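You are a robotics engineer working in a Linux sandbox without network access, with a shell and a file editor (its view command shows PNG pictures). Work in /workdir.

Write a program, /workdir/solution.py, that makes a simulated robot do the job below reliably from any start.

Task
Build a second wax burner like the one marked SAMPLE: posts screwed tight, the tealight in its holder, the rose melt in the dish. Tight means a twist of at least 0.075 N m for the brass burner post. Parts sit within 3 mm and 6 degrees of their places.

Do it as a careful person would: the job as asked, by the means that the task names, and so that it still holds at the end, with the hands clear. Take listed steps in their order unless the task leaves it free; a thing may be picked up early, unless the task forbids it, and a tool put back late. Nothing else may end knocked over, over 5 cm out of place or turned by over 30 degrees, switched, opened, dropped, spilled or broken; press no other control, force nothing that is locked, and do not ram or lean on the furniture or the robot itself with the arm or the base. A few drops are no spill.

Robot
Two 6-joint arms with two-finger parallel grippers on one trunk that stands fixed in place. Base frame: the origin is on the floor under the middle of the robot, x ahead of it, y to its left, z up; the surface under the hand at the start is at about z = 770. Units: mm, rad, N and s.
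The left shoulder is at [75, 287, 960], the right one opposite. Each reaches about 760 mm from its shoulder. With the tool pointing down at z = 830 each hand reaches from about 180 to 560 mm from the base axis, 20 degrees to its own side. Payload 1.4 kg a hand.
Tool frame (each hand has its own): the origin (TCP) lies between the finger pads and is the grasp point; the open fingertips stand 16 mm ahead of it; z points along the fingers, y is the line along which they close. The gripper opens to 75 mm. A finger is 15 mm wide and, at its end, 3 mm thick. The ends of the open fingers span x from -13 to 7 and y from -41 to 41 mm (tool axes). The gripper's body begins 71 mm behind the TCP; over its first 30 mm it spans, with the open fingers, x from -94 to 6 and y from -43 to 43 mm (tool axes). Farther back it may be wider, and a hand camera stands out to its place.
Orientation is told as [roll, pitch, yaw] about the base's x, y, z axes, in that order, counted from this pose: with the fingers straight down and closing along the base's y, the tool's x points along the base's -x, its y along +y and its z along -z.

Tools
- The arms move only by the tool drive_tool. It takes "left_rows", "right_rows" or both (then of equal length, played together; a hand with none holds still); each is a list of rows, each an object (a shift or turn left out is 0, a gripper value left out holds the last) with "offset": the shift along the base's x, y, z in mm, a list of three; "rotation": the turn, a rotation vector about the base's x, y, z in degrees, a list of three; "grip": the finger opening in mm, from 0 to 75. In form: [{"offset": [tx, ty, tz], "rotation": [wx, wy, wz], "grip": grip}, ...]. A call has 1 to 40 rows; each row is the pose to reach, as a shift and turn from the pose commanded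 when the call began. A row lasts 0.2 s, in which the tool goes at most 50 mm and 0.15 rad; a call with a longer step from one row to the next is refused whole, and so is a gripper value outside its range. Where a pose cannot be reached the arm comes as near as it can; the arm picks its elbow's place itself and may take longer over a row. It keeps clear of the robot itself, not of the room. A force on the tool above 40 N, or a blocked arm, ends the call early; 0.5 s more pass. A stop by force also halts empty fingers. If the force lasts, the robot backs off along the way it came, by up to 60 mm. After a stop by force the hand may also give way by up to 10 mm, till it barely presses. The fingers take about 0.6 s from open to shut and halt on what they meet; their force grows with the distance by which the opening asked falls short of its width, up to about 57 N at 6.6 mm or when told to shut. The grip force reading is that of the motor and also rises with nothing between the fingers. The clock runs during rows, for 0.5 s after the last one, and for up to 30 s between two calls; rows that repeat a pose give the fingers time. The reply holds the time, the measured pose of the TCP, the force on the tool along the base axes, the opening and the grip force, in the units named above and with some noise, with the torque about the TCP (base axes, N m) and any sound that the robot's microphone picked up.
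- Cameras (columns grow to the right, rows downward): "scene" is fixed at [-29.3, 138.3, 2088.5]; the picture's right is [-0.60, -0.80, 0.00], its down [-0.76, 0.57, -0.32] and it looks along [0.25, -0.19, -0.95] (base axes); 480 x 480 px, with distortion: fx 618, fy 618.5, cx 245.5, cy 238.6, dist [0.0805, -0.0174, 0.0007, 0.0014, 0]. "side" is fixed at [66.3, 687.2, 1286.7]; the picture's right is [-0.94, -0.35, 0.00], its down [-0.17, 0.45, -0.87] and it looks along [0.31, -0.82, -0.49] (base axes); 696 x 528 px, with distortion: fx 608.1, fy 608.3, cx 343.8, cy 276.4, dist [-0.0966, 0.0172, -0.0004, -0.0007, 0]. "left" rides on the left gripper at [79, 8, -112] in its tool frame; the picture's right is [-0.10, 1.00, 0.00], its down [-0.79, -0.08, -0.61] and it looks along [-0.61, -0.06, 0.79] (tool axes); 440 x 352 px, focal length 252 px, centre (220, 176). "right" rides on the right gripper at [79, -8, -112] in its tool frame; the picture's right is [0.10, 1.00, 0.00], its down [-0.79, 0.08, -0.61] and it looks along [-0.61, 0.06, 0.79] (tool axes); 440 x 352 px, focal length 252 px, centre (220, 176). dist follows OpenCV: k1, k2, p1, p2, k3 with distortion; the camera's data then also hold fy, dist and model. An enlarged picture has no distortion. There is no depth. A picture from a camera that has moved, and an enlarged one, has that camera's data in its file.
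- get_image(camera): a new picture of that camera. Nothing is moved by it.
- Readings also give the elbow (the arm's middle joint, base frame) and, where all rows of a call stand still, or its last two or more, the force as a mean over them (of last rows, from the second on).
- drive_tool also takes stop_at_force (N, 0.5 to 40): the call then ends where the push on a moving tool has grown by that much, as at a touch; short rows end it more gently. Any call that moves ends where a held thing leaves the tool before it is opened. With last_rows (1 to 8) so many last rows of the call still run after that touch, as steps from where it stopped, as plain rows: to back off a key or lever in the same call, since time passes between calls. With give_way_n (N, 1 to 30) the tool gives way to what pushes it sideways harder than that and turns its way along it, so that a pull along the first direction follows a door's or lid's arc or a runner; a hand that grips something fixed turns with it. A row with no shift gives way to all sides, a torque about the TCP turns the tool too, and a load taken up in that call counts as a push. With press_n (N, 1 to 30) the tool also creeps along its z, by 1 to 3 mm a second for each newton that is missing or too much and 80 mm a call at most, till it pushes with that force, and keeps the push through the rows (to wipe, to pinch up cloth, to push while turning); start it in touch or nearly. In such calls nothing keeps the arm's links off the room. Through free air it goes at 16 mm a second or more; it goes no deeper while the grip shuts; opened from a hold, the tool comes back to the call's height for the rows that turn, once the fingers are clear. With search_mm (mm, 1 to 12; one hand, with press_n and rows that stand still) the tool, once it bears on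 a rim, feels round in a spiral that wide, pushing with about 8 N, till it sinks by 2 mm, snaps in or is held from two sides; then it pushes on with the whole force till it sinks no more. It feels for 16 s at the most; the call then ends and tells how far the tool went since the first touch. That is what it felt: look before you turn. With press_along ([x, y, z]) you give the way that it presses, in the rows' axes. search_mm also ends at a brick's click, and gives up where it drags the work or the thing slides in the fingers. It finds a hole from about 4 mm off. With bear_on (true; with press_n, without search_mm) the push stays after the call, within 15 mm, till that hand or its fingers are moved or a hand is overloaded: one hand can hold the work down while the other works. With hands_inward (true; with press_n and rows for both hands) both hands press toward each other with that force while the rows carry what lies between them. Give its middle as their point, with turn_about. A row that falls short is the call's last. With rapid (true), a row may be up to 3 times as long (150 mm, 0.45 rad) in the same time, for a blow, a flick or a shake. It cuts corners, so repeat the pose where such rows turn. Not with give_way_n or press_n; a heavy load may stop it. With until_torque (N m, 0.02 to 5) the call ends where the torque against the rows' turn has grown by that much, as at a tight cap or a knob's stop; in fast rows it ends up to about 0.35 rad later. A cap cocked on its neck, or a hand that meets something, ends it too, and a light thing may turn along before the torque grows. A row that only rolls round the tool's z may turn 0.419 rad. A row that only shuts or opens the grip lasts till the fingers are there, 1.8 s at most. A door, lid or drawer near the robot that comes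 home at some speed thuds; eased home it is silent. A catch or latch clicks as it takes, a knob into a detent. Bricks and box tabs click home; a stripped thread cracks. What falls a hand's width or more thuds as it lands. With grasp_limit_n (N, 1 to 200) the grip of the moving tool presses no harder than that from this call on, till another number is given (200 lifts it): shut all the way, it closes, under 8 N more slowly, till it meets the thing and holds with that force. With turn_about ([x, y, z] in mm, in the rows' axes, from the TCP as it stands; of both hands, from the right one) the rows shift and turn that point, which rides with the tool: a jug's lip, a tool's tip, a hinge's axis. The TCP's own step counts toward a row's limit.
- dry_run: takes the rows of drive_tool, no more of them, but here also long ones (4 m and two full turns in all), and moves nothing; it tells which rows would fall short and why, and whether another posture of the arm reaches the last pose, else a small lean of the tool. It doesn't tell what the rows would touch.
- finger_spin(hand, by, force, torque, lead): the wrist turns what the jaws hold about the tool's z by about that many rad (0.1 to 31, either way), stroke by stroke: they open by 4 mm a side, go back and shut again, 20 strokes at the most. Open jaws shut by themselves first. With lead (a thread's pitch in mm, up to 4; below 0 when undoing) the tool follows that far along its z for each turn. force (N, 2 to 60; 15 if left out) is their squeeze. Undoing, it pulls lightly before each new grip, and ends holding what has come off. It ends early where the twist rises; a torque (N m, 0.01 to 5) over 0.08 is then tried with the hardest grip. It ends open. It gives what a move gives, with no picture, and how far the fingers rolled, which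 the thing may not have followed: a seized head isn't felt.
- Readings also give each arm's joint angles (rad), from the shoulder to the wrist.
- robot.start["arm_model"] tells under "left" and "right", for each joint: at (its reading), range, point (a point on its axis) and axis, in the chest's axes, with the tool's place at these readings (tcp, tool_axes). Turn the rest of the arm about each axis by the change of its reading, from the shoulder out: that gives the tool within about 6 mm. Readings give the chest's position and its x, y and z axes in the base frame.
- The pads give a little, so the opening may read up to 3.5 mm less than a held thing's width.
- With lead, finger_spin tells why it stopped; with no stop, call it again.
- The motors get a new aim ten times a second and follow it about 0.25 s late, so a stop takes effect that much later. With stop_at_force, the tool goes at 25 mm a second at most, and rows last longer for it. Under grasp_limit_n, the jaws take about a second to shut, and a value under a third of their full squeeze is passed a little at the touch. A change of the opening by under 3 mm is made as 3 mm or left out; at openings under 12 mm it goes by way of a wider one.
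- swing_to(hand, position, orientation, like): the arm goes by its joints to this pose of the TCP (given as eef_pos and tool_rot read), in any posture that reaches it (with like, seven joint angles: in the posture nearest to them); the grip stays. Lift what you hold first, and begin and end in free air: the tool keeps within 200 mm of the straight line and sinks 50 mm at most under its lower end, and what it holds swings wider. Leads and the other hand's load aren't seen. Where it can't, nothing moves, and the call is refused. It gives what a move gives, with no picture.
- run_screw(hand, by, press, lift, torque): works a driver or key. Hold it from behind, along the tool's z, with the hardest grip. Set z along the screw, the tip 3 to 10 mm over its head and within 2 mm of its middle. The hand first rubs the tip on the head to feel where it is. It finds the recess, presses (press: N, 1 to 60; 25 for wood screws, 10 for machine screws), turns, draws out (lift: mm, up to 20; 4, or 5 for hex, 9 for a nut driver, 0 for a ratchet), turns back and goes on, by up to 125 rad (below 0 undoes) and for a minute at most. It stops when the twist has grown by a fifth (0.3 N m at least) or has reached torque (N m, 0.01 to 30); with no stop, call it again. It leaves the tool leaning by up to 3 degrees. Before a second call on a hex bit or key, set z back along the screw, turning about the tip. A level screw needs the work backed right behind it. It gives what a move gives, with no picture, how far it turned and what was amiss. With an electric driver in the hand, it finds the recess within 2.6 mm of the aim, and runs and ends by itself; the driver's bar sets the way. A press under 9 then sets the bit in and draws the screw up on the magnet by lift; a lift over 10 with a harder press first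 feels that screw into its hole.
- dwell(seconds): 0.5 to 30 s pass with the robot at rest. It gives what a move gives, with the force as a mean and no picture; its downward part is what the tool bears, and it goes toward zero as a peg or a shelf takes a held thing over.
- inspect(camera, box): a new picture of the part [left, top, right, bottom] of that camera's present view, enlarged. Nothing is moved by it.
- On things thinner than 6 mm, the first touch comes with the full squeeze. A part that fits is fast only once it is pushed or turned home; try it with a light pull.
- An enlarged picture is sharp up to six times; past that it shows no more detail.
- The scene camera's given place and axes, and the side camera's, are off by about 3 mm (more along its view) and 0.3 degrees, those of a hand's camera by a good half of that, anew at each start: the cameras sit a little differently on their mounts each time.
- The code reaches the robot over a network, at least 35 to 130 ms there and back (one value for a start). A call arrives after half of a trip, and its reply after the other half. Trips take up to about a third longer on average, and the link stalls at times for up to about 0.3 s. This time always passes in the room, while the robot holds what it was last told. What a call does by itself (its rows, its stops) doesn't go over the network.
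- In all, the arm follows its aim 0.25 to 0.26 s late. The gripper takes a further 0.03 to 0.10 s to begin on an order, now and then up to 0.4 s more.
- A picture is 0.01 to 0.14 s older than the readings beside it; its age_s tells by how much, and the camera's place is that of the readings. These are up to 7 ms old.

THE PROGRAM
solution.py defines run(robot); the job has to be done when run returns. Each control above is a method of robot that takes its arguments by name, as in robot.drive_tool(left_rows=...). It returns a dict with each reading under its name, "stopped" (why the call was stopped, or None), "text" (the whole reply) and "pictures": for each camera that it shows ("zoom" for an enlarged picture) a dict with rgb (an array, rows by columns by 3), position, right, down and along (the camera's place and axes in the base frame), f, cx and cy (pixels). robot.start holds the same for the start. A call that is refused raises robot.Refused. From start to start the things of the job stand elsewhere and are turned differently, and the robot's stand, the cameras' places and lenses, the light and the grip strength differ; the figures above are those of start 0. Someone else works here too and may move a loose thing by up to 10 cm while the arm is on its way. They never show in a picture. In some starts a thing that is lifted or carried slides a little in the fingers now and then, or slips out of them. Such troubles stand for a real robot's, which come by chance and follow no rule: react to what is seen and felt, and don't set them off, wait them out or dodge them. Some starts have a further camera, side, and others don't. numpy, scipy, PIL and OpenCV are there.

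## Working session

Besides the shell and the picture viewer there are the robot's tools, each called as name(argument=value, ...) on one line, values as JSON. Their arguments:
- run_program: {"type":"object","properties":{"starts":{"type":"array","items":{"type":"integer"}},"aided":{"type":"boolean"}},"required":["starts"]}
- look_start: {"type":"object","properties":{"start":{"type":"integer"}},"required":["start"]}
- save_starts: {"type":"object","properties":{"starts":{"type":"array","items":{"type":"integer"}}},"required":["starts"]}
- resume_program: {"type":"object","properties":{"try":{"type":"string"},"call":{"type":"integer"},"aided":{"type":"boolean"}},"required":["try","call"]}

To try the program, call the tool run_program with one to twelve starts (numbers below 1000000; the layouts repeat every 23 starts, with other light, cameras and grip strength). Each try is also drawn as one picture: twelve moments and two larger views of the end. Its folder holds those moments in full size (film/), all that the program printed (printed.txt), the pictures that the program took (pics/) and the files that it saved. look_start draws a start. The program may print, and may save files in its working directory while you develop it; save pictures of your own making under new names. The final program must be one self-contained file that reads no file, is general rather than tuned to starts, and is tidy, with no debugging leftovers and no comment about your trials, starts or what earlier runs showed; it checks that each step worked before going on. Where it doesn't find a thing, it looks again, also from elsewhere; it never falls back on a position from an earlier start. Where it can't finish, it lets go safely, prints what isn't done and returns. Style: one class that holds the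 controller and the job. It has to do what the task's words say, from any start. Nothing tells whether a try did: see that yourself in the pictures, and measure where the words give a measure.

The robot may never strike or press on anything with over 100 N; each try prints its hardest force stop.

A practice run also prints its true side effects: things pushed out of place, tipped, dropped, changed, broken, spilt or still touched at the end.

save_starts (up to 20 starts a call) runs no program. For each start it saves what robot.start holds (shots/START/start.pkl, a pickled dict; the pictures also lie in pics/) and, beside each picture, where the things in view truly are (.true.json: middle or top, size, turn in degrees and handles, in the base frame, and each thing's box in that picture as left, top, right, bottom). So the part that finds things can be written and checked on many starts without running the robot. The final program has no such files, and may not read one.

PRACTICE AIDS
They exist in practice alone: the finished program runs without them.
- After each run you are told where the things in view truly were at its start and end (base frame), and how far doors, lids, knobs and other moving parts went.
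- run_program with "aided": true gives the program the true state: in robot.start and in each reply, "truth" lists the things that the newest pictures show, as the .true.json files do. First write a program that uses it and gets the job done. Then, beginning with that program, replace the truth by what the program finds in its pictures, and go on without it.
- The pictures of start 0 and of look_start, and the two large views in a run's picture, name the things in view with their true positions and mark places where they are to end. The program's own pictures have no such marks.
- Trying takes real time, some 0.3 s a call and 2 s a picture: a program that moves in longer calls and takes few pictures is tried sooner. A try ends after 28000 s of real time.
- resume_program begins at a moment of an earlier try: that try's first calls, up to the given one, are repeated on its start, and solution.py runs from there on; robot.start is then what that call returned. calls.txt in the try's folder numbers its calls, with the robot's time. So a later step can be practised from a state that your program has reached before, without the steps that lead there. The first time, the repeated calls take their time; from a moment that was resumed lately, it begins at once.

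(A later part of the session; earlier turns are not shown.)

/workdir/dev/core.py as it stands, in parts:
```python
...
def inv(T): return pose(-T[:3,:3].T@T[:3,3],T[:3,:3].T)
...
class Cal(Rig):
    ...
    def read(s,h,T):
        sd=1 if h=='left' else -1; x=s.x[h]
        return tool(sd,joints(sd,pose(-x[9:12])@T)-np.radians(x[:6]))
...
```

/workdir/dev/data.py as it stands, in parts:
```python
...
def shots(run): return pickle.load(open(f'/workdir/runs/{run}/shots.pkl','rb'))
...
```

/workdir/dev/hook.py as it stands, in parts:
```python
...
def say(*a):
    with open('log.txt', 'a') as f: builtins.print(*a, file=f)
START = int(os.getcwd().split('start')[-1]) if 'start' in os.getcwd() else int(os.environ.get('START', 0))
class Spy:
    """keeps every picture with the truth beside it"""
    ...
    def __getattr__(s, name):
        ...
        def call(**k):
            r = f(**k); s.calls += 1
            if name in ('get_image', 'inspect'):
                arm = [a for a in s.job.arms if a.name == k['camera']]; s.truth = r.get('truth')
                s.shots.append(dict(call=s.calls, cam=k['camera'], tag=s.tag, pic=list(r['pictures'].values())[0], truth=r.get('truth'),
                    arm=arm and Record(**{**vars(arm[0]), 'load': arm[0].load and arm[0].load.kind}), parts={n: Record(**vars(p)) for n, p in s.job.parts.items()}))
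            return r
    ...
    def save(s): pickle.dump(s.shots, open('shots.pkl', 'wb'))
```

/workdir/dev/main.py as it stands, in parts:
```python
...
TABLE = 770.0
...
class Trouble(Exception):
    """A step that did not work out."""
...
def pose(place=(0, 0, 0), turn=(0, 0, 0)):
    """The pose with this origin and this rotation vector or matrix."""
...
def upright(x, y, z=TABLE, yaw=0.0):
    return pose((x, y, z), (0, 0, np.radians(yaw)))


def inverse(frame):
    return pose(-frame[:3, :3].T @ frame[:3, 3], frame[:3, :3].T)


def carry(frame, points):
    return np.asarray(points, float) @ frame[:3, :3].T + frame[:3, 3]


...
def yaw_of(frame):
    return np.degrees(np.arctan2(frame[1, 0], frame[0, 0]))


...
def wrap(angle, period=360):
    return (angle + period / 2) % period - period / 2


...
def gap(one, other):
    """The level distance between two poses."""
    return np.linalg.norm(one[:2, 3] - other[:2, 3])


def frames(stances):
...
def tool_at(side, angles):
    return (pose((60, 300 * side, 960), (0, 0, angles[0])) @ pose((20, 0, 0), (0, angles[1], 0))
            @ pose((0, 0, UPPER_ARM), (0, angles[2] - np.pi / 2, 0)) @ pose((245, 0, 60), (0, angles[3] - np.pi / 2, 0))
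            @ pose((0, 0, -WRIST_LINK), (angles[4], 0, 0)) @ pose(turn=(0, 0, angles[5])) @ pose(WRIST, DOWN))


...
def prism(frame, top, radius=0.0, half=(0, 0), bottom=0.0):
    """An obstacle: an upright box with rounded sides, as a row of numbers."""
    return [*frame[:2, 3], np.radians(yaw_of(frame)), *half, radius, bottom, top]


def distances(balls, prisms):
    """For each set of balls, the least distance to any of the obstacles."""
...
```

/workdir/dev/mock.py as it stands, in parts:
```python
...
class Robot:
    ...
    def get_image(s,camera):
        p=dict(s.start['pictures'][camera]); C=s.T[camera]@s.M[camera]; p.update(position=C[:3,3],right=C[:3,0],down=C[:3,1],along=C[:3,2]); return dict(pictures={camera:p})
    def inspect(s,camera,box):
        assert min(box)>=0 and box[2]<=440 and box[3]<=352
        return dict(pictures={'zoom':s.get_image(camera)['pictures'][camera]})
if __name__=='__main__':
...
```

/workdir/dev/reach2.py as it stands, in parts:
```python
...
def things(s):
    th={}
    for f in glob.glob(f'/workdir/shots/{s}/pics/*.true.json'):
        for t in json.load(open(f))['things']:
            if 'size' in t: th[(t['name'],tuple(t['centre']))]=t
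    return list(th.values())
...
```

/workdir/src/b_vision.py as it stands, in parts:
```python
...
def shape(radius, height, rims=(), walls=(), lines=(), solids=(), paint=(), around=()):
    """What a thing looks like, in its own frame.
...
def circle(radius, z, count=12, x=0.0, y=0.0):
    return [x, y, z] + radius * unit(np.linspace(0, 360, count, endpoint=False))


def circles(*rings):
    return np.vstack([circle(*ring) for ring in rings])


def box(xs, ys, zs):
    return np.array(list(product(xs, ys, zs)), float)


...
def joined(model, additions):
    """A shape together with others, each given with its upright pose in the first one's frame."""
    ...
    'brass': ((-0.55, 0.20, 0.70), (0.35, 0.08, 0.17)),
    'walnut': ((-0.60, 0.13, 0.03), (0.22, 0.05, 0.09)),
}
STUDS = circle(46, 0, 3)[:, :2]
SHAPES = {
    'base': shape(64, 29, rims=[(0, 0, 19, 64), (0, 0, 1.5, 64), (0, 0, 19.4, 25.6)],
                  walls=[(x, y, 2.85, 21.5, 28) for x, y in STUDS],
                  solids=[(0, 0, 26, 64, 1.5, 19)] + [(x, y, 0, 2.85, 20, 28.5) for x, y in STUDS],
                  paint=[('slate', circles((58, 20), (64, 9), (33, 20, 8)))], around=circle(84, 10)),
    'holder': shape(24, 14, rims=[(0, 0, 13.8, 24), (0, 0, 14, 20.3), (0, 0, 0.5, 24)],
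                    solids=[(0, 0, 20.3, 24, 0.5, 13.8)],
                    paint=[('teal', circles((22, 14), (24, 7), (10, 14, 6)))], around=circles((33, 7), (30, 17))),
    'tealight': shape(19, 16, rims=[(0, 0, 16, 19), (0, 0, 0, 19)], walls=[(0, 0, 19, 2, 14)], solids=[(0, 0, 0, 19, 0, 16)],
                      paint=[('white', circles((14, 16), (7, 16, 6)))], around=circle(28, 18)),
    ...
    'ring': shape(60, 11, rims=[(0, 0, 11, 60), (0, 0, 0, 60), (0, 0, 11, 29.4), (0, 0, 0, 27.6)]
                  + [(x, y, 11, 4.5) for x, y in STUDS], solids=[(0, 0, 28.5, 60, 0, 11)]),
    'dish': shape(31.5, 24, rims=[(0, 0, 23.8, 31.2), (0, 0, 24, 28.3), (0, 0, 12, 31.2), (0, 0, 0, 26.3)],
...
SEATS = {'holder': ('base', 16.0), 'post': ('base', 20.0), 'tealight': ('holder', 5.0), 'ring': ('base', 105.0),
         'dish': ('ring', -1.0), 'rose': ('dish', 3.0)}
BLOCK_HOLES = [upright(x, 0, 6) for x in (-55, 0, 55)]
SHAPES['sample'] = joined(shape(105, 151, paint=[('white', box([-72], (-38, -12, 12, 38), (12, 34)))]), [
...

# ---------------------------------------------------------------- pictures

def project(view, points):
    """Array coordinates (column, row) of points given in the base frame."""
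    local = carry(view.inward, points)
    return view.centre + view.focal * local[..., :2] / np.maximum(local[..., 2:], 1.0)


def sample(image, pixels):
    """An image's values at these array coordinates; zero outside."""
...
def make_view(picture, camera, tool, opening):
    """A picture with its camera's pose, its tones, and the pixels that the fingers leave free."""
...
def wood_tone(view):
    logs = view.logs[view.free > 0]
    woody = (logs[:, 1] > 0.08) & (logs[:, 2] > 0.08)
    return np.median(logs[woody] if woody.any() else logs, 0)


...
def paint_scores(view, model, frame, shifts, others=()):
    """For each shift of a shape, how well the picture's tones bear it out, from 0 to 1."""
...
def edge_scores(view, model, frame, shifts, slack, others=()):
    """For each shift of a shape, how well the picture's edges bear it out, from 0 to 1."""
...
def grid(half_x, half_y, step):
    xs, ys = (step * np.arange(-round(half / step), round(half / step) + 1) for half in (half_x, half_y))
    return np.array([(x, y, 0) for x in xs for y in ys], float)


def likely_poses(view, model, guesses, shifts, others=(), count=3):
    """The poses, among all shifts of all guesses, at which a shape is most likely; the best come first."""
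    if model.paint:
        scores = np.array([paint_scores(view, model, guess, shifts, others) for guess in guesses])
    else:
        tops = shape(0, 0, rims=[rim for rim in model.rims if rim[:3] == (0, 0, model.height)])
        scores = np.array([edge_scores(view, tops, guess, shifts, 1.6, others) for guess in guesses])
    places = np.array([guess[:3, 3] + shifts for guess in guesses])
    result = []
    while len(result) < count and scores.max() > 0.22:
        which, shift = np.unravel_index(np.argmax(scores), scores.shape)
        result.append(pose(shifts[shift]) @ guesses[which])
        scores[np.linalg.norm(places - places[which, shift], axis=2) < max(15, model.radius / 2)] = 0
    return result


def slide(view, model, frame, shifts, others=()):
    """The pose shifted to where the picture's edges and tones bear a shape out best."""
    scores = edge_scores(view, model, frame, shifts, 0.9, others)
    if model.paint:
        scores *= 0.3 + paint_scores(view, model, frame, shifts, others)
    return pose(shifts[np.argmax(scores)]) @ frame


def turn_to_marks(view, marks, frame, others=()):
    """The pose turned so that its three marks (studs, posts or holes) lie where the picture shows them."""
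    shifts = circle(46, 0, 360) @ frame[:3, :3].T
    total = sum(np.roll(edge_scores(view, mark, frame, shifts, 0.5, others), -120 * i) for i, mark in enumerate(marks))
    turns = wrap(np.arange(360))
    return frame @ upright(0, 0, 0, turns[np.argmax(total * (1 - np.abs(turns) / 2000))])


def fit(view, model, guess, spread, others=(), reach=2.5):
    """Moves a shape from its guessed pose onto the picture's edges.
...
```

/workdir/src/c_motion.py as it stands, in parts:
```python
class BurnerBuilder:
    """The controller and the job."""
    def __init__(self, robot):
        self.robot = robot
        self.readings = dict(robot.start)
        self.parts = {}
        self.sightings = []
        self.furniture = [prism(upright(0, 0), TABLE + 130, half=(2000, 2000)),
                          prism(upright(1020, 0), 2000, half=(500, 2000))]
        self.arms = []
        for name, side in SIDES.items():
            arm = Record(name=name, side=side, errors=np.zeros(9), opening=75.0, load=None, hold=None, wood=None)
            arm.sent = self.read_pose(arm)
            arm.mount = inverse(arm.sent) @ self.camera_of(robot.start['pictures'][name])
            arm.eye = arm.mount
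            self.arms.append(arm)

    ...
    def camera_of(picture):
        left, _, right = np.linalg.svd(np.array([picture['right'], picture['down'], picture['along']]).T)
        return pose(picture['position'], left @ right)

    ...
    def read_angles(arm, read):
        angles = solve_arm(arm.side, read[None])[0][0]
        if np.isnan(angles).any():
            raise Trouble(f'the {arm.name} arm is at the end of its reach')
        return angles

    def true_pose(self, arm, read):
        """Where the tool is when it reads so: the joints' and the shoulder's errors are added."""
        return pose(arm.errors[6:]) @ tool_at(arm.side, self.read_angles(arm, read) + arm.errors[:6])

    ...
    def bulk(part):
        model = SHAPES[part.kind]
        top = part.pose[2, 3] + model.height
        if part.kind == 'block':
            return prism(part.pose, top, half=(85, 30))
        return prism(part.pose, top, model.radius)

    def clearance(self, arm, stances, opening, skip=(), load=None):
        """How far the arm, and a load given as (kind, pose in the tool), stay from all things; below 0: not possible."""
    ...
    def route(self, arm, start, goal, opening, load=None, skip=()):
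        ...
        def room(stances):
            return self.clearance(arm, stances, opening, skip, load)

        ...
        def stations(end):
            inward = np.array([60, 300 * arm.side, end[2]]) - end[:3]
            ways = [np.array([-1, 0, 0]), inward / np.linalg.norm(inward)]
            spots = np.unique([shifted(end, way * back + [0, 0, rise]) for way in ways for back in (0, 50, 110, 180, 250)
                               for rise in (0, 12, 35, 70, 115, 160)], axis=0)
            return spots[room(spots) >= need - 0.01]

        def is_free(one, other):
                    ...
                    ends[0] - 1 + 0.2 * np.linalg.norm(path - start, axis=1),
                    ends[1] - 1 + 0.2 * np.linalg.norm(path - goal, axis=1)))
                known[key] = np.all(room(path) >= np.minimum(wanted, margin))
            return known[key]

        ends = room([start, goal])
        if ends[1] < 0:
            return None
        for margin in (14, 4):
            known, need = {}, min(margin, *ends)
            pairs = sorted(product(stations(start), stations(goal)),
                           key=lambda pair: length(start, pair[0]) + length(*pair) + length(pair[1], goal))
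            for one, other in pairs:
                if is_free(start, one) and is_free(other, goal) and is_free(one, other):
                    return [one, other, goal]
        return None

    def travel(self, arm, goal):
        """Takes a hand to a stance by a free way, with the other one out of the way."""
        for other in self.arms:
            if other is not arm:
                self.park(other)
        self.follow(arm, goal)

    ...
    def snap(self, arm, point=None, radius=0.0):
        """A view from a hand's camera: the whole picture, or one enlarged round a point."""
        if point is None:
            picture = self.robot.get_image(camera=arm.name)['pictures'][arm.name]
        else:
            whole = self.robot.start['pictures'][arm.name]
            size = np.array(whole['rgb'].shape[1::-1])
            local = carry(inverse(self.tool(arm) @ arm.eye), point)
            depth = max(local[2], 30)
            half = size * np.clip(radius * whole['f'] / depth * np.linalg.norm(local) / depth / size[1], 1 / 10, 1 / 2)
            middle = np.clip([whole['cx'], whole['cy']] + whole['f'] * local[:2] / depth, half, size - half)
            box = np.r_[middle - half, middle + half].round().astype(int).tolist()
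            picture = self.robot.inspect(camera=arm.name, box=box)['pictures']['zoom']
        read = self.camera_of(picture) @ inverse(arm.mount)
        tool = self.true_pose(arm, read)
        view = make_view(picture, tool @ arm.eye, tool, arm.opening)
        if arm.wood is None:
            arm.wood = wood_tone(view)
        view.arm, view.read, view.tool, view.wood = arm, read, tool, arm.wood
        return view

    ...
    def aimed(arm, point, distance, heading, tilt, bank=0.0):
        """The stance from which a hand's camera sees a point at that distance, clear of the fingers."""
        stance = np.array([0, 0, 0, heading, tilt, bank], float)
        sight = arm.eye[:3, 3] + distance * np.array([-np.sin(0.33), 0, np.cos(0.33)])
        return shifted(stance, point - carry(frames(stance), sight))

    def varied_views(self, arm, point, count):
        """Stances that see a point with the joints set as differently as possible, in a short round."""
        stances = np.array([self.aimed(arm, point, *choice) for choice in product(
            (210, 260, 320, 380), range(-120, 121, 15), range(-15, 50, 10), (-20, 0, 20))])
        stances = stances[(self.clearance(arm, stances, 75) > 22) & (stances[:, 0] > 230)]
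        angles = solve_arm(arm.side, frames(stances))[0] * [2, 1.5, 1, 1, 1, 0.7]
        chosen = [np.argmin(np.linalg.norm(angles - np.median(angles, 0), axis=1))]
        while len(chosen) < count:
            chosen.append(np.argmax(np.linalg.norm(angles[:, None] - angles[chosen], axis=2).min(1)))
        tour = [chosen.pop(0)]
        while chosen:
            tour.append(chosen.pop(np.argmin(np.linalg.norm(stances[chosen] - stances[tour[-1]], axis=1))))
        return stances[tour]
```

```bash
cd /workdir; python3 - <<'E'
p='src/b_vision.py'; s=open(p).read()
s=s.replace("""    'walnut': ((-0.60, 0.13, 0.03), (0.22, 0.05, 0.09)),
""","""    'walnut': ((-0.60, 0.13, 0.03), (0.22, 0.05, 0.09)),
    'pale': ((0.05, 0.02, 0.09), (0.25, 0.05, 0.06)),
""")
s=s.replace("solids=[(0, 0, 28.5, 60, 0, 11)]),","solids=[(0, 0, 28.5, 60, 0, 11)],\n                  paint=[('pale', circles((55, 11), (35, 11, 8)))]),")
s=s.replace("circles((58, 20), (64, 9), (33, 20, 8)))], around=circle(84, 10))","circles((58, 20), (64, 9), (33, 20, 8), (10, 18, 4)))], around=circle(80, 10))")
s=s.replace("solids=[(0, 0, 20.3, 24, 0.5, 13.8)],","solids=[(0, 0, 20.3, 24, 0.5, 13.8), (0, 0, 0, 24, 0.5, 5)],")
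i=s.index("    if model.paint:\n        scores = np.array([paint"); k=s.index("    places = np.array([guess")
s=s[:i]+'''    scores = np.array([paint_scores(view, model, guess, shifts, others) for guess in guesses])
    if model.paint[0][0] == 'pale':
        tops = shape(0, 0, rims=[rim for rim in model.rims if rim[:3] == (0, 0, 11)])
        scores = np.sqrt(scores) * 1.6 * np.array([edge_scores(view, tops, guess, shifts, 1.6, others) for guess in guesses])
'''+s[k:]
s=s.replace("scores.max() > 0.22","scores.max() > 0.3")
s=s.replace('''    scores = edge_scores(view, model, frame, shifts, 0.9, others)
    if model.paint:
        scores *= 0.3 + paint_scores(view, model, frame, shifts, others)
''','''    scores = edge_scores(view, model, frame, shifts, 0.9, others) * (0.3 + paint_scores(view, model, frame, shifts, others))
''')
s+='''
def examine(view, model, guesses, shifts, spread, others=(), marks=None):
    """Finds a shape in a view; gives the best fit with a score from 0 to 1, or None."""
    best = None
    for frame in likely_poses(view, model, guesses, shifts, others):
        ray = frame[:3, 3] - view.camera[:3, 3]
        depths = np.outer(np.arange(-(spread[2] // 5), spread[2] // 5 + 1), 10 * ray / np.linalg.norm(ray))
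        frame = slide(view, model, frame, np.vstack([grid(12, 12, 1.5) + depth for depth in depths]), others)
        if marks:
            frame = fit(view, model, frame, [*spread[:5], 0.1], others, 2.5 + spread[3] / 2).pose
            frame = turn_to_marks(view, marks, frame, others)
        seen = fit(view, model, frame, spread, others, 2.5 + (0 if marks else spread[5] / 2))
        paint = paint_scores(view, model, seen.pose, np.zeros((1, 3)), others)[0]
        seen.score = seen.match * min(1, paint / 0.55) * min(1, seen.shown / 0.4)
        if best is None or seen.score > best.score:
            best = seen
    return best

'''
open(p,'w').write(s)

p='src/c_motion.py'; s=open(p).read()
s=s.replace("hold=None, wood=None)","hold=None, woods=[])")
s=s.replace("""        read = self.camera_of(picture) @ inverse(arm.mount)
        tool = self.true_pose(arm, read)
        view = make_view(picture, tool @ arm.eye, tool, arm.opening)
        if arm.wood is None:
            arm.wood = wood_tone(view)
        view.arm, view.read, view.tool, view.wood = arm, read, tool, arm.wood
""","""        read = self.camera_of(picture) @ inverse(arm.mount)
        tool = self.true_pose(arm, read)
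        view = make_view(picture, tool @ arm.eye, tool, arm.opening)
        if len(arm.woods) < 15:
            arm.woods.append(wood_tone(view))
        view.arm, view.read, view.tool, view.wood = arm, read, tool, np.median(arm.woods, 0)
""")
s=s.replace("        self.parts = {}\n","""        self.parts = {name: Record(name=name, kind=name.split()[0], pose=None, carrier=None, local=None)
                      for name in ('sample', 'base', 'block', 'holder', 'post 1', 'post 2', 'post 3', 'tealight',
                                   'ring', 'dish', 'rose')}
        self.base = self.parts['base']
        self.counter = np.array([[255, -520], [865, 520.0]])
""").replace("self.sightings = []","self.sightings, self.spots = [], []")
s=s.replace("""        if part.kind == 'block':
            return prism(part.pose, top, half=(85, 30))
""","""        if part.kind in FOOTPRINTS:
            return prism(part.pose, top, half=FOOTPRINTS[part.kind])
""")
s=s.replace("stances = stances[(self.clearance(arm, stances, 75) > 22) & (stances[:, 0] > 230)]",
"""sight = point - carry_all(frames(stances), arm.eye[:3, 3])
        slanted = np.hypot(sight[:, 0], sight[:, 1]) > -0.3 * sight[:, 2]
        stances = stances[(self.clearance(arm, stances, 75) > 22) & (stances[:, 0] > 230) & slanted]""").replace("carry_all(frames(stances), arm.eye[:3, 3])","(frames(stances) @ arm.eye)[:, :3, 3]")
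s=s.replace("(210, 260, 320, 380), range(-120","(170, 210, 260, 320, 380), range(-120")
open(p,'w').write(s)
p='src/b_vision.py'; s=open(p).read()
s=s.replace("BLOCK_HOLES = ","FOOTPRINTS = {'block': (85, 30), 'sample': (80, 70)}\nBLOCK_HOLES = ")
open(p,'w').write(s)
E
cat > src/d_finding.py <<'E'
    # ------------------------------------------------------------ finding things

    def riders(self, part):
        return [other for other in self.parts.values() if other.carrier is part]

    def family(self, part):
        return [part] + [member for rider in self.riders(part) for member in self.family(rider)]

    def note(self, part, frame):
        """Notes where a part is, and with it all that it carries."""
        part.pose = frame
        for rider in self.riders(part):
            self.note(rider, None if frame is None else frame @ rider.local)

    def looks_of(self, part):
        return joined(SHAPES[part.kind], [(self.looks_of(rider), rider.local) for rider in self.riders(part)])

    def covers(self, view, part):
        """The other things that may hide a part in this view."""
        family = self.family(part)
        result = [(SHAPES[other.kind], other.pose) for other in self.parts.values()
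                  if other.pose is not None and not any(other is member for member in family)]
        load = view.arm.load
        return result + ([(SHAPES[load.kind], view.tool @ view.arm.hold)] if load and load is not part else [])

    def marks_of(self, part):
        if part.kind == 'ring':
            return [SHAPES['hole']] * 3
        if part.kind != 'base':
            return None
        posts = [rider for rider in self.riders(part) if rider.kind == 'post']
        tall = joined(shape(0, 0), [(SHAPES['post'], upright(0, 0, SEATS['post'][1]))])
        return [tall if any(gap(post.local, upright(*stud)) < 5 for post in posts) else SHAPES['stud'] for stud in STUDS]

    def turns_of(self, part):
        """The turns at which to look for a part that may lie any way round."""
        if part.kind == 'block':
            return range(0, 180, 10)
        return range(0, 360, 15) if any(rider.kind == 'post' for rider in self.riders(part)) else [0]

    def recognise(self, view, part, guesses, reach, spread=None):
        """A part's fit in a view, within reach of the guessed poses; None if it does not show there."""
        turning = {'base': 2, 'ring': 2, 'block': 6}.get(part.kind, 0.01)
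        seen = examine(view, self.looks_of(part), guesses, grid(reach, reach, 3 + reach / 80),
                       spread or (4, 4, 1, 0.3, 0.3, turning), self.covers(view, part), self.marks_of(part))
        return seen if seen and seen.score > 0.42 else None

    def close_up(self, arm, part, frame, margin):
        model = self.looks_of(part)
        return self.snap(arm, carry(frame, (0, 0, model.height / 2)), np.hypot(model.radius, model.height / 2) + margin)

    def lookouts(self, cells):
        """Stances from which to survey the counter, each with its arm and the cells that it shows."""
        result = []
        for arm in self.arms:
            stances = box((250, 310, 370, 430), arm.side * np.arange(-80, 430, 100), (960, 1020, 1080))
            stances = np.array([[*place, heading, tilt, 0] for place in stances for heading in (-45, 0, 45) for tilt in (0, 15, 30, 42)])
            view = make_view(self.robot.start['pictures'][arm.name], arm.eye, np.eye(4), 75)
            for stance in stances[self.clearance(arm, stances, 75) > 25]:
                local = carry(inverse(frames(stance)), cells[:, None] + circle(50, 0, 5))
                shown = (sample(view.free, project(view, local)) > 0.5).all(1)
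                result.append((arm, stance, shown * np.clip(2.5 - np.linalg.norm(local[:, 0], axis=1) / 220, 0, 1)))
        return result

    def search(self, parts, around=None, spread=None):
        """Looks over the counter from ever new places until these parts are found."""
        for part in parts:
            self.note(part, None)
        middle, half = self.counter.mean(0), np.ptp(self.counter, axis=0) / 2
        cells = grid(*half - 25, 30) + [*middle, TABLE + 15]
        worth = 0.15 + np.exp(-np.sum((cells[:, :2] - (around if around is not None else (450, 0))) ** 2, 1) / 200 ** 2)
        lookouts = self.lookouts(cells)
        last = self.arms[0]
        for _ in range(18):
            missing = [part for part in parts if part.pose is None]
            if not missing or not lookouts:
                break
            last, stance, shown = lookouts.pop(np.argmax([worth @ shown * (1 if arm is last else 0.75) for arm, _, shown in lookouts]))
            self.travel(last, stance)
            worth *= 1 - 0.9 * shown
            view = self.snap(last)
            for part in missing:
                self.spot(view, part, spread)
        missing = [part.name for part in parts if part.pose is None]
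        if missing:
            raise Trouble('not found: ' + ', '.join(missing))

    def spot(self, view, part, spread):
        """Takes a closer look at the places in a survey picture where a part may be."""
        middle, half = self.counter.mean(0), np.ptp(self.counter, axis=0) / 2
        turns = self.turns_of(part)
        shifts = grid(*half, 4 if len(turns) == 1 else 8) + [*middle, 0]
        shifts = shifts[sample(view.free, project(view, shifts + [0, 0, TABLE + 15])) > 0.5]
        known = [self.bulk(other) for other in self.parts.values() if other.pose is not None]
        shifts = shifts[distances(np.c_[shifts + [0, 0, TABLE], np.zeros(len(shifts))][:, None], known) > 8]
        if not len(shifts):
            return
        for guess in likely_poses(view, self.looks_of(part), [upright(0, 0, yaw=turn) for turn in turns], shifts, count=2):
            seen = self.recognise(self.close_up(view.arm, part, guess, 25), part, [guess], 20, spread)
            if seen:
                self.note(part, self.levelled(seen.pose, TABLE))
                return

    @staticmethod
    def levelled(frame, z):
        return upright(*frame[:2, 3], z, yaw_of(frame))

    # ------------------------------------------------------------ getting to know the arms and the place

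    def find_camera_mount(self, arm):
        """Corrects a hand camera's place by where it sees its own fingers."""
        for tilt in (None, 25, 10):
            if tilt:
                self.travel(arm, np.array([330, 200 * arm.side, 960, 0, tilt, 0]))
            view = self.snap(arm)
            view.free[2:-2, 2:-2] = 1
            seen = fit(view, SHAPES['fingers'], view.tool, (3, 3, 3, 0.1, 0.1, 0.1), reach=3.5)
            if seen.match > 0.75:
                arm.eye = inverse(seen.pose) @ view.camera
                return
        raise Trouble(f'the {arm.name} camera does not show its fingers')

    def calibrate(self, count, spread):
        """Works out both arms' errors from views of the base; tells whether the views agree."""
        sightings = []
        for arm in self.arms:
            for stance in self.varied_views(arm, self.base.pose[:3, 3] + [0, 0, 15], count):
                self.travel(arm, stance)
                view = self.close_up(arm, self.base, self.base.pose, 10 + 2 * spread[0])
                sightings.append(Record(view=view, spot=len(self.spots),
                                        seen=self.recognise(view, self.base, [self.base.pose], 4 * spread[0], spread)))
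        before = [arm.errors for arm in self.arms], list(self.spots)
        self.spots.append(self.base.pose)
        self.adjust(self.sightings + sightings)
        for sighting in sightings:
            view = sighting.view
            view.camera = self.true_pose(view.arm, view.read) @ view.arm.eye
            view.inward = inverse(view.camera)
            seen = fit(view, self.looks_of(self.base), self.spots[-1], (3, 3, 3, 1, 1, 2), self.covers(view, self.base), 2)
            sighting.seen = seen if seen.match > 0.55 and seen.shown > 0.6 else None
        if all(sum(bool(one.seen) for one in sightings if one.view.arm is arm) >= 0.7 * count for arm in self.arms):
            self.sightings += sightings
            self.adjust(self.sightings)
            self.note(self.base, self.spots[-1])
            return True
        for arm, errors in zip(self.arms, before[0]):
            arm.errors = errors
        self.spots = before[1]
        return False

    def adjust(self, sightings):
        """Fits the arms' errors and the base's places to the sightings."""
        usual = np.r_[np.radians([0.8, 0.8, 0.8, 2.5, 2.5, 2.5]), 7, 4, 5]
        noise = np.diag(np.r_[0.4, 0.4, 0.4, np.radians([0.12, 0.12, 0.4])] ** 2)
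        terms = [(self.arms.index(one.view.arm), one.spot, self.read_angles(one.view.arm, one.view.read),
                  one.view.arm.eye @ one.view.inward @ one.seen.pose, np.linalg.cholesky(np.linalg.inv(one.seen.doubt + noise)).T)
                 for one in sightings if one.seen]

        def unpack(values):
            return values[:18].reshape(2, 9) * usual, [upright(x, y, TABLE, yaw) for x, y, yaw in values[18:].reshape(-1, 3)]

        def misfit(values):
            errors, spots = unpack(values)
            result = [values[:18]]
            for which, spot, angles, seen, weights in terms:
                miss = (inverse(spots[spot]) @ pose(errors[which, 6:])
                        @ tool_at(self.arms[which].side, angles + errors[which, :6]) @ seen)
                result.append(weights @ np.r_[miss[:3, 3], -miss[1, 2], miss[0, 2], np.radians(wrap(yaw_of(miss), 120))])
            return np.concatenate(result)

        start = np.concatenate([arm.errors / usual for arm in self.arms] + [[*spot[:2, 3], yaw_of(spot)] for spot in self.spots])
        errors, self.spots = unpack(least_squares(misfit, start, loss='soft_l1', f_scale=1.5, ftol=1e-4).x)
        for arm, values in zip(self.arms, errors):
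            arm.errors = values

    def get_bearings(self):
        """Calibrates the arms, finds all parts, and lays out the furniture round the sample."""
        for arm in self.arms:
            self.find_camera_mount(arm)
        rough = (12, 12, 12, 4, 4, 2)
        for _ in range(3):
            self.search([self.base], spread=rough)
            if self.calibrate(9, rough):
                break
        else:
            raise Trouble('the views of the base do not agree')
        for number, hole in enumerate(BLOCK_HOLES, 1):
            post = self.parts[f'post {number}']
            post.carrier, post.local = self.parts['block'], hole
        self.search([self.parts[name] for name in ('sample', 'block', 'dish', 'holder', 'tealight', 'rose', 'ring')])
        x, y = self.parts['sample'].pose[:2, 3]
        self.counter = np.array([[x - 377, y - 290], [x + 83, y + 640]])
        self.furniture = [
            prism(upright(x, y), TABLE - 0.5, half=(2000, 2000), bottom=-1000),
            prism(upright(x + 575, y), 2000, half=(500, 2000)),                            # back wall
            prism(upright(x + 400, y), 2000, half=(500, 2000), bottom=TABLE + 315),        # shelf
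            prism(upright(x + 360, y + 660), 2000, half=(500, 30)),                        # side panel
            prism(upright(x - 218, y - 353), TABLE + 125, 75),                             # jug
            prism(upright(x, y - 680), TABLE + 300, half=(400, 250))]                      # things beyond it

E
cat > dev/survey.py <<'E'
from reach2 import things
NAMES={'base':'slate burner base','ring':'wooden burner ring','dish':'melting dish','holder':'tealight holder','tealight':'tealight','rose':'wax rose melt','post':'brass burner post','block':'post block','sample':'sample wax burner'}
def run(robot):
    spy=Spy(robot); j=spy.job=BurnerBuilder(spy); th=things(START%23)
    rec=j.recognise
    def recognise(view,part,guesses,reach,spread=None):
        turning={'base':2,'ring':2,'block':6}.get(part.kind,.01)
        seen=examine(view,j.looks_of(part),guesses,grid(reach,reach,3+reach/80),spread or (4,4,1,.3,.3,turning),j.covers(view,part),j.marks_of(part))
        T=[t for t in spy.truth if t['name']==NAMES[part.kind]]; spy.shots[-1]['tag']=part.kind; spy.shots[-1]['guess']=guesses[0]
        d=seen.pose[:2,3]-T[0]['centre'][:2] if T and seen else None
        if part.kind!='base': say(spy.calls,view.arm.name,part.kind,seen and '%.2f %.2f %.2f'%(seen.score,seen.match,seen.shown),d)
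        if part.kind in('rose','sample') and seen and d is not None and np.linalg.norm(d)<15: return seen
        return seen if seen and seen.score>.42 else None
    j.recognise=recognise
    try:
        j.get_bearings()
        say('bearings',j.readings['clock'],[a.errors/np.r_[[np.radians(1)]*6,1,1,1] for a in j.arms])
        for n,p in j.parts.items():
            if n=='sample': continue
            arm=j.arms[int(p.pose[1,3]<0)]; P=p.pose[:3,3]+[0,0,SHAPES[p.kind].height/2]; spy.tag='hover '+p.kind
            S=np.array([j.aimed(arm,P,d,h,t) for d in (170,210) for h in range(-90,91,15) for t in range(0,41,10)]); S=S[j.clearance(arm,S,75)>14]
            for s in ([S[S[:,4].argmin()],S[S[:,4].argmax()]] if len(S) else []):
                j.travel(arm,s); j.close_up(arm,p,p.pose,12); spy.shots[-1]['guess']=p.pose
    except Exception: say(traceback.format_exc())
    spy.save()
E
sed -i "s/'load': arm\[0\].load and arm\[0\].load.kind})/'load': arm[0].load and arm[0].load.name, 'woods': list(arm[0].woods)})/; s/parts={n: Record(\*\*vars(p)) for n, p/parts={n: Record(**{**vars(p), 'carrier': p.carrier and p.carrier.name}) for n, p/" dev/hook.py
python3 - <<'E'
p='/workdir/src/d_finding.py'; s=open(p).read()
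s=s.replace("self.arms.index(one.view.arm)","int(one.view.arm is self.arms[1])")
open(p,'w').write(s)
E
dev/mk survey; sed -i 's/return dict(pictures={camera:p})/return dict(pictures={camera:p},truth=[])/; s/\[camera\]})$/[camera]},truth=[])/' dev/mock.py; python3 dev/mock.py 22; tail -12 /tmp/mock/log.txt
```

```text
970 solution.py
22 robot 98s calls 33 cpu 6.9
    if self.calibrate(9, rough):
       ~~~~~~~~~~~~~~^^^^^^^^^^
  File "/workdir/solution.py", line 851, in calibrate
    self.travel(arm, stance)
    ~~~~~~~~~~~^^^^^^^^^^^^^
  File "/workdir/solution.py", line 664, in travel
    self.follow(arm, goal)
    ~~~~~~~~~~~^^^^^^^^^^^
  File "/workdir/solution.py", line 670, in follow
    raise Trouble(f'the {arm.name} arm has no free way')
<run_path>.Trouble: the right arm has no free way
```

```bash
cd /workdir; python3 - <<'E'
p='src/c_motion.py'; s=open(p).read()
s=s.replace("""            return spots[room(spots) >= need - 0.01]
""","""            homes = [[x, y * arm.side, 970, -25 * arm.side, *(end[4:] if load else (20, 0))] for x in (290, 350) for y in (30, 200)]
            spots = np.vstack([spots, homes])
            return spots[room(spots) >= need - 0.01]
""").replace("for margin in (14, 4):","for margin in (14, 5, 1.5):")
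open(p,'w').write(s)
E
dev/mk survey;  python3 dev/mock.py 22 14 13; tail -5 /tmp/mock/log.txt
```

```text
972 solution.py
22 robot 318s calls 102 cpu 16.8
14 robot 62s calls 20 cpu 3.5
13 robot 63s calls 22 cpu 4.1
    ~~~~~~~~~~~^^^^^^^^^^^^^^^^^^^^^^^^^^^
  File "/workdir/solution.py", line 811, in search
    raise Trouble('not found: ' + ', '.join(missing))
<run_path>.Trouble: not found: base
```

run_program(starts=[122,128,129,132], aided=true)

```text
start 122: the program ran to its end; ended at 174 s after 107 calls; force stops 0; side effects: none; picture: runs/015_start122/film.png
truly, at the start (base frame, mm): slate burner base middle [480.0, 51.0, 784.0], turned 120.0 degrees; tealight holder middle [310.0, -96.0, 777.0], turned -5.0 degrees; tealight middle [355.0, -219.0, 778.0], turned 91.0 degrees; wooden burner ring middle [465.0, -156.0, 776.0], turned -101.0 degrees; melting dish middle [337.0, 78.0, 782.0], turned -88.0 degrees; wax rose melt middle [433.0, 419.0, 787.0], turned -27.0 degrees; brass burner post middle [415.0, 313.0, 824.0], turned -69.0 degrees; brass burner post middle [434.0, 262.0, 824.0], turned -69.0 degrees; brass burner post middle [454.0, 210.0, 824.0], turned -69.0 degrees; post block middle [434.0, 262.0, 781.0], turned -69.0 degrees; small candle box middle [628.0, 240.0, 1147.0], turned -95.0 degrees; small candle box middle [618.0, 330.0, 1147.0], turned -85.0 degrees; small candle box middle [618.0, 140.0, 1147.0], turned -92.0 degrees; small candle box middle [628.0, 420.0, 1147.0], turned -90.0 degrees; sample wax burner middle [632.0, -130.0, 846.0], turned -90.0 degrees; top hutch drawer middle [427.0, -200.0, 604.0], slid to 0.0 (shut 0.0, open 368.0)
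truly, at the end (base frame, mm): slate burner base middle [480.0, 51.0, 784.0], turned 120.0 degrees; tealight holder middle [310.0, -96.0, 777.0], turned -5.0 degrees; tealight middle [355.0, -219.0, 778.0], turned 91.0 degrees; wooden burner ring middle [465.0, -156.0, 776.0], turned -101.0 degrees; melting dish middle [337.0, 78.0, 782.0], turned -88.0 degrees; wax rose melt middle [433.0, 419.0, 787.0], turned -27.0 degrees; brass burner post middle [415.0, 313.0, 824.0], turned -69.0 degrees; brass burner post middle [434.0, 262.0, 824.0], turned -69.0 degrees; brass burner post middle [454.0, 210.0, 824.0], turned -69.0 degrees; post block middle [434.0, 262.0, 781.0], turned -69.0 degrees; measuring jug middle [414.0, -483.0, 830.0], turned 70.0 degrees; small candle box middle [618.0, 330.0, 1147.0], turned -85.0 degrees; small candle box middle [628.0, 420.0, 1147.0], turned -90.0 degrees; small candle box middle [628.0, 240.0, 1147.0], turned -95.0 degrees; small candle box middle [618.0, 140.0, 1147.0], turned -92.0 degrees
truly, parts that move: top hutch drawer slides from 0 (shut) to 368 (open) mm: 0 at the start, 0 to 0 on the way, 0 at the end

start 128: the program ran to its end; ended at 153 s after 104 calls; force stops 0; side effects: none; picture: runs/015_start128/film.png
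truly, at the start (base frame, mm): slate burner base middle [547.0, 29.0, 784.0], turned -146.0 degrees; tealight holder middle [699.0, 18.0, 777.0], turned -93.0 degrees; tealight middle [470.0, -273.0, 778.0], turned -127.0 degrees; wooden burner ring middle [581.0, -214.0, 776.0], turned -4.0 degrees; melting dish middle [463.0, -151.0, 782.0], turned -1.0 degrees; wax rose melt middle [649.0, 271.0, 787.0], turned 84.0 degrees; brass burner post middle [524.0, 281.0, 824.0], turned -95.0 degrees; brass burner post middle [519.0, 226.0, 824.0], turned -95.0 degrees; brass burner post middle [515.0, 171.0, 824.0], turned -95.0 degrees; post block middle [519.0, 226.0, 781.0], turned -95.0 degrees
truly, at the end (base frame, mm): slate burner base middle [547.0, 29.0, 784.0], turned -146.0 degrees; tealight holder middle [699.0, 18.0, 777.0], turned -93.0 degrees; tealight middle [470.0, -273.0, 778.0], turned -127.0 degrees; wooden burner ring middle [581.0, -214.0, 776.0], turned -4.0 degrees; melting dish middle [463.0, -151.0, 782.0], turned -1.0 degrees; wax rose melt middle [649.0, 271.0, 787.0], turned 84.0 degrees; brass burner post middle [524.0, 281.0, 824.0], turned -95.0 degrees; brass burner post middle [519.0, 226.0, 824.0], turned -95.0 degrees; brass burner post middle [515.0, 171.0, 824.0], turned -95.0 degrees; post block middle [519.0, 226.0, 781.0], turned -95.0 degrees; small candle box middle [768.0, 280.0, 1147.0], turned -85.0 degrees; small candle box middle [778.0, 190.0, 1147.0], turned -95.0 degrees; small candle box middle [778.0, 370.0, 1147.0], turned -90.0 degrees; measuring jug middle [565.0, -532.0, 830.0], turned 70.0 degrees; small candle box middle [768.0, 90.0, 1147.0], turned -92.0 degrees
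truly, parts that move: top hutch drawer slides from 0 (shut) to 368 (open) mm: 0 at the start, 0 to 0 on the way, 0 at the end; left hutch door turns from 0 (shut) to 108 (open) degrees: 0 at the start, 0 to 0 on the way, 0 at the end

start 129: the program ran to its end; ended at 141 s after 99 calls; force stops 0; side effects: none; picture: runs/015_start129/film.png
truly, at the start (base frame, mm): slate burner base middle [587.0, -173.0, 784.0], turned -94.0 degrees; tealight holder middle [438.0, -73.0, 777.0], turned 176.0 degrees; tealight middle [398.0, -218.0, 778.0], turned -78.0 degrees; wooden burner ring middle [439.0, -342.0, 776.0], turned -111.0 degrees; melting dish middle [319.0, 2.0, 782.0], turned -72.0 degrees; wax rose melt middle [402.0, 156.0, 787.0], turned -159.0 degrees; brass burner post middle [487.0, 155.0, 824.0], turned -92.0 degrees; brass burner post middle [485.0, 100.0, 824.0], turned -92.0 degrees; brass burner post middle [483.0, 45.0, 824.0], turned -92.0 degrees; small candle box middle [618.0, -60.0, 1147.0], turned -92.0 degrees; sample wax burner middle [632.0, -330.0, 846.0], turned -90.0 degrees; post block middle [485.0, 100.0, 781.0], turned -92.0 degrees; six-petal silicone mould middle [628.0, -500.0, 1119.0], turned 90.0 degrees; small candle box middle [628.0, 40.0, 1147.0], turned -95.0 degrees; small candle box middle [628.0, 220.0, 1147.0], turned -90.0 degrees; top hutch drawer middle [427.0, -400.0, 604.0], slid to 0.0 (shut 0.0, open 368.0)
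truly, at the end (base frame, mm): slate burner base middle [587.0, -173.0, 784.0], turned -94.0 degrees; tealight holder middle [438.0, -73.0, 777.0], turned 176.0 degrees; tealight middle [398.0, -218.0, 778.0], turned -78.0 degrees; wooden burner ring middle [439.0, -342.0, 776.0], turned -111.0 degrees; melting dish middle [319.0, 2.0, 782.0], turned -72.0 degrees; wax rose melt middle [402.0, 156.0, 787.0], turned -159.0 degrees; brass burner post middle [487.0, 155.0, 824.0], turned -92.0 degrees; brass burner post middle [485.0, 100.0, 824.0], turned -92.0 degrees; brass burner post middle [483.0, 45.0, 824.0], turned -92.0 degrees; post block middle [485.0, 100.0, 781.0], turned -92.0 degrees; measuring jug middle [414.0, -683.0, 830.0], turned 70.0 degrees; small candle box middle [618.0, 130.0, 1147.0], turned -85.0 degrees; small candle box middle [628.0, 220.0, 1147.0], turned -90.0 degrees; six-petal silicone mould middle [628.0, -500.0, 1119.0], turned 90.0 degrees; small candle box middle [628.0, 40.0, 1147.0], turned -95.0 degrees; top hutch drawer middle [427.0, -400.0, 604.0], slid to 0.0 (shut 0.0, open 368.0)
truly, parts that move: top hutch drawer slides from 0 (shut) to 368 (open) mm: 0 at the start, 0 to 0 on the way, 0 at the end; middle hutch drawer slides from 0 (shut) to 368 (open) mm: 0 at the start, 0 to 0 on the way, 0 at the end; left hutch door turns from 0 (shut) to 108 (open) degrees: 0 at the start, 0 to 0 on the way, 0 at the end

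start 132: the program ran to its end; ended at 181 s after 118 calls; force stops 0; side effects: none; picture: runs/015_start132/film.png
truly, at the start (base frame, mm): slate burner base middle [568.0, 46.0, 784.0], turned 105.0 degrees; tealight holder middle [399.0, 20.0, 777.0], turned -114.0 degrees; tealight middle [378.0, -220.0, 778.0], turned 25.0 degrees; wooden burner ring middle [506.0, -175.0, 776.0], turned 119.0 degrees; melting dish middle [373.0, 150.0, 782.0], turned 155.0 degrees; wax rose melt middle [591.0, 345.0, 787.0], turned 9.0 degrees; brass burner post middle [448.0, 353.0, 824.0], turned -92.0 degrees; brass burner post middle [446.0, 298.0, 824.0], turned -92.0 degrees; brass burner post middle [444.0, 243.0, 824.0], turned -92.0 degrees; post block middle [446.0, 298.0, 781.0], turned -92.0 degrees
truly, at the end (base frame, mm): slate burner base middle [568.0, 46.0, 784.0], turned 105.0 degrees; tealight holder middle [399.0, 20.0, 777.0], turned -114.0 degrees; tealight middle [378.0, -220.0, 778.0], turned 25.0 degrees; wooden burner ring middle [506.0, -175.0, 776.0], turned 119.0 degrees; melting dish middle [373.0, 150.0, 782.0], turned 155.0 degrees; wax rose melt middle [591.0, 345.0, 787.0], turned 9.0 degrees; brass burner post middle [448.0, 353.0, 824.0], turned -92.0 degrees; brass burner post middle [446.0, 298.0, 824.0], turned -92.0 degrees; brass burner post middle [444.0, 243.0, 824.0], turned -92.0 degrees; post block middle [446.0, 298.0, 781.0], turned -92.0 degrees; measuring jug middle [465.0, -482.0, 830.0], turned 70.0 degrees; small candle box middle [668.0, 330.0, 1147.0], turned -85.0 degrees; small candle box middle [678.0, 420.0, 1147.0], turned -90.0 degrees; small candle box middle [678.0, 240.0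, 1147.0], turned -95.0 degrees; small candle box middle [668.0, 140.0, 1147.0], turned -92.0 degrees; six-petal silicone mould middle [678.0, -300.0, 1119.0], turned 90.0 degrees
truly, parts that move: top hutch drawer slides from 0 (shut) to 368 (open) mm: 0 at the start, 0 to 0 on the way, 0 at the end; left hutch door turns from 0 (shut) to 108 (open) degrees: 0 at the start, 0 to 0 on the way, 0 at the end
```

```bash
cd /workdir; for d in runs/015_*; do echo $d; dev/lg $d | tail -32; done
```

```text
runs/015_start122
47 left sample 0.51 0.57 1.00 None
48 left block 0.22 0.38 0.52 [ 310.86 -498.33]
49 left block 0.09 0.19 0.76 [ 60.22 -65.42]
50 left dish 0.83 0.83 0.82 [8.7 2.98]
51 left holder 0.62 0.77 1.00 [13.15 1.63]
52 left tealight 0.67 0.67 1.00 [15.87 -0.21]
53 left rose 0.07 0.50 0.52 [ 330.21 -643.25]
54 left rose 0.15 0.44 0.67 [ 387.57 -710.63]
55 left ring 0.13 0.13 0.83 [29.25 89.23]
56 left ring 0.83 0.83 1.00 [14.37 3.74]
59 left block 0.20 0.38 0.28 [ 290.77 -394.29]
60 left block 0.17 0.22 0.42 [ 295.35 -498.55]
61 left rose 0.00 0.00 0.00 [ 436. -636.75]
62 left rose 0.13 0.39 0.73 [ 359.42 -709.07]
65 left block 0.73 0.73 1.00 [2.17 6.59]
66 left rose 0.44 0.59 0.50 [13.03 -1.48]
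bearings 98.9 [array([ 1.92, 0.64, 0.68, 0.83, -1.79, 0.92, 8.89, -0.37, 4.2 ]), array([-0.09, 0.4 , 0.6 , -4.69, 0.04, -0.9 , -8.89, 0.37, 3.84])]
Traceback (most recent call last):
 File "solution.py", line 970, in run
 j.travel(arm,s); j.close_up(arm,p,p.pose,12); spy.shots[-1][guess]=p.pose
 ~~~~~~~~^^^^^^^
 File "solution.py", line 666, in travel
 self.follow(arm, goal)
 ~~~~~~~~~~~^^^^^^^^^^^
 File "solution.py", line 673, in follow
 self.go(arm, way, step=20 if arm.load else 30)
 ~~~~~~~^^^^^^^^^^^^^^^^^^^^^^^^^^^^^^^^^^^^^^^
 File "solution.py", line 573, in go
 raise Trouble(fthe {arm.name} arm was stopped: {stopped})
<run_path>.Trouble: the left arm was stopped: stopped in row 16 (left hand): the arm was blocked (forearm on something outside); the commanded pose is now the measured one

runs/015_start128
47 left sample 0.74 0.74 1.00 None
48 left block 0.84 0.84 0.79 [3.93 3.48]
49 left dish 0.64 0.64 1.00 [4.53 6.59]
50 left holder 0.48 0.72 1.00 [1.2 6.34]
51 left tealight 0.75 0.75 1.00 [5.92 5.8 ]
52 left rose 0.47 0.60 0.73 [ 8.97 -3.48]
53 left ring 0.14 0.14 0.91 [148.45 161.07]
54 left ring 0.11 0.11 1.00 [111.99 132.27]
57 left ring 0.12 0.12 1.00 [213.38 177.14]
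58 left ring 0.12 0.12 1.00 [153.84 145.01]
61 left ring 0.25 0.26 0.78 [158.4 187.37]
62 left ring 0.19 0.19 0.71 [ 58.18 144.12]
65 left ring 0.11 0.11 1.00 [ 239.43 -320.7 ]
66 left ring 0.83 0.83 1.00 [11.71 1.98]
bearings 92.3 [array([ 0.96, 0.16, 0.52, -0.11, -0.62, 1.63, 3.47, 0.01, 1.65]), array([-0.31, 0.92, -0.04, -2.16, 0.85, 2.67, -3.47, -0.01, 4.4 ])]
runs/015_start129
51 left block 0.82 0.82 1.00 [-7.16 3.67]
52 left dish 0.77 0.77 1.00 [-7.21 5.68]
53 left holder 0.52 0.69 1.00 [-7.57 5.35]
54 left tealight 0.68 0.68 1.00 [-8.1 4.2]
55 left rose 0.00 0.00 0.00 [ 6.25 -9.5 ]
56 left ring 0.84 0.84 1.00 [-7.27 1.64]
59 left sample 0.68 0.74 1.00 None
bearings 70.7 [array([-0.15, 0.08, 0.2 , 2.34, 1.76, -0.58, 3.97, -1.74, -0.36]), array([ 0.79, 0.58, 0.08, 0.22, -1.43, 1.08, -3.97, 1.74, 3.14])]
runs/015_start132
47 left sample 0.63 0.69 1.00 None
48 left block 0.37 0.47 0.41 [ 281.14 -530.93]
49 left block 0.17 0.49 0.24 [ 344.86 -512.71]
50 left dish 0.12 0.16 1.00 [ 24.51 -107.37]
51 left dish 0.12 0.15 1.00 [ 24.78 -106.9 ]
52 left holder 0.24 0.24 0.44 [ -9.11 110.44]
53 left holder 0.75 0.75 1.00 [ 5.43 -1.73]
54 left tealight 0.74 0.74 1.00 [ 6.97 -2.28]
55 left rose 0.07 0.55 0.68 [ 203.7 -670.73]
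56 left rose 0.00 0.00 0.00 [ 249.75 -603. ]
57 left ring 0.13 0.13 0.90 [204.31 191.34]
58 left ring 0.09 0.09 0.91 [157.3 -96.03]
61 left block 0.20 0.44 0.20 [ 325.66 -441.99]
62 left block 0.04 0.22 0.43 [ 289.59 -515.82]
63 left rose 0.02 0.37 0.86 [ 245.47 -493.5 ]
64 left rose 0.00 0.00 0.00 [ 217.25 -510.75]
65 left ring None None
66 left ring 0.11 0.11 0.87 [188.89 169.02]
69 left block 0.81 0.81 1.00 [0.55 1.31]
70 left dish 0.60 0.60 1.00 [1.56 3.47]
71 left rose 0.49 0.77 1.00 [-3.75 4.17]
72 left ring 0.17 0.17 0.63 [160.07 196.9 ]
73 left ring 0.13 0.13 0.92 [209.83 191.75]
76 left ring 0.78 0.78 0.83 [10.32 -3.23]
bearings 110.2 [array([ 0.7 , 0.15, 0.51, -1.23, 0.4 , -0.79, -0.27, -6.27, 2.7 ]), array([-0.76, 0.98, 0.53, -0.18, -0.9 , 0.45, 0.27, 6.27, 6.65])]
```

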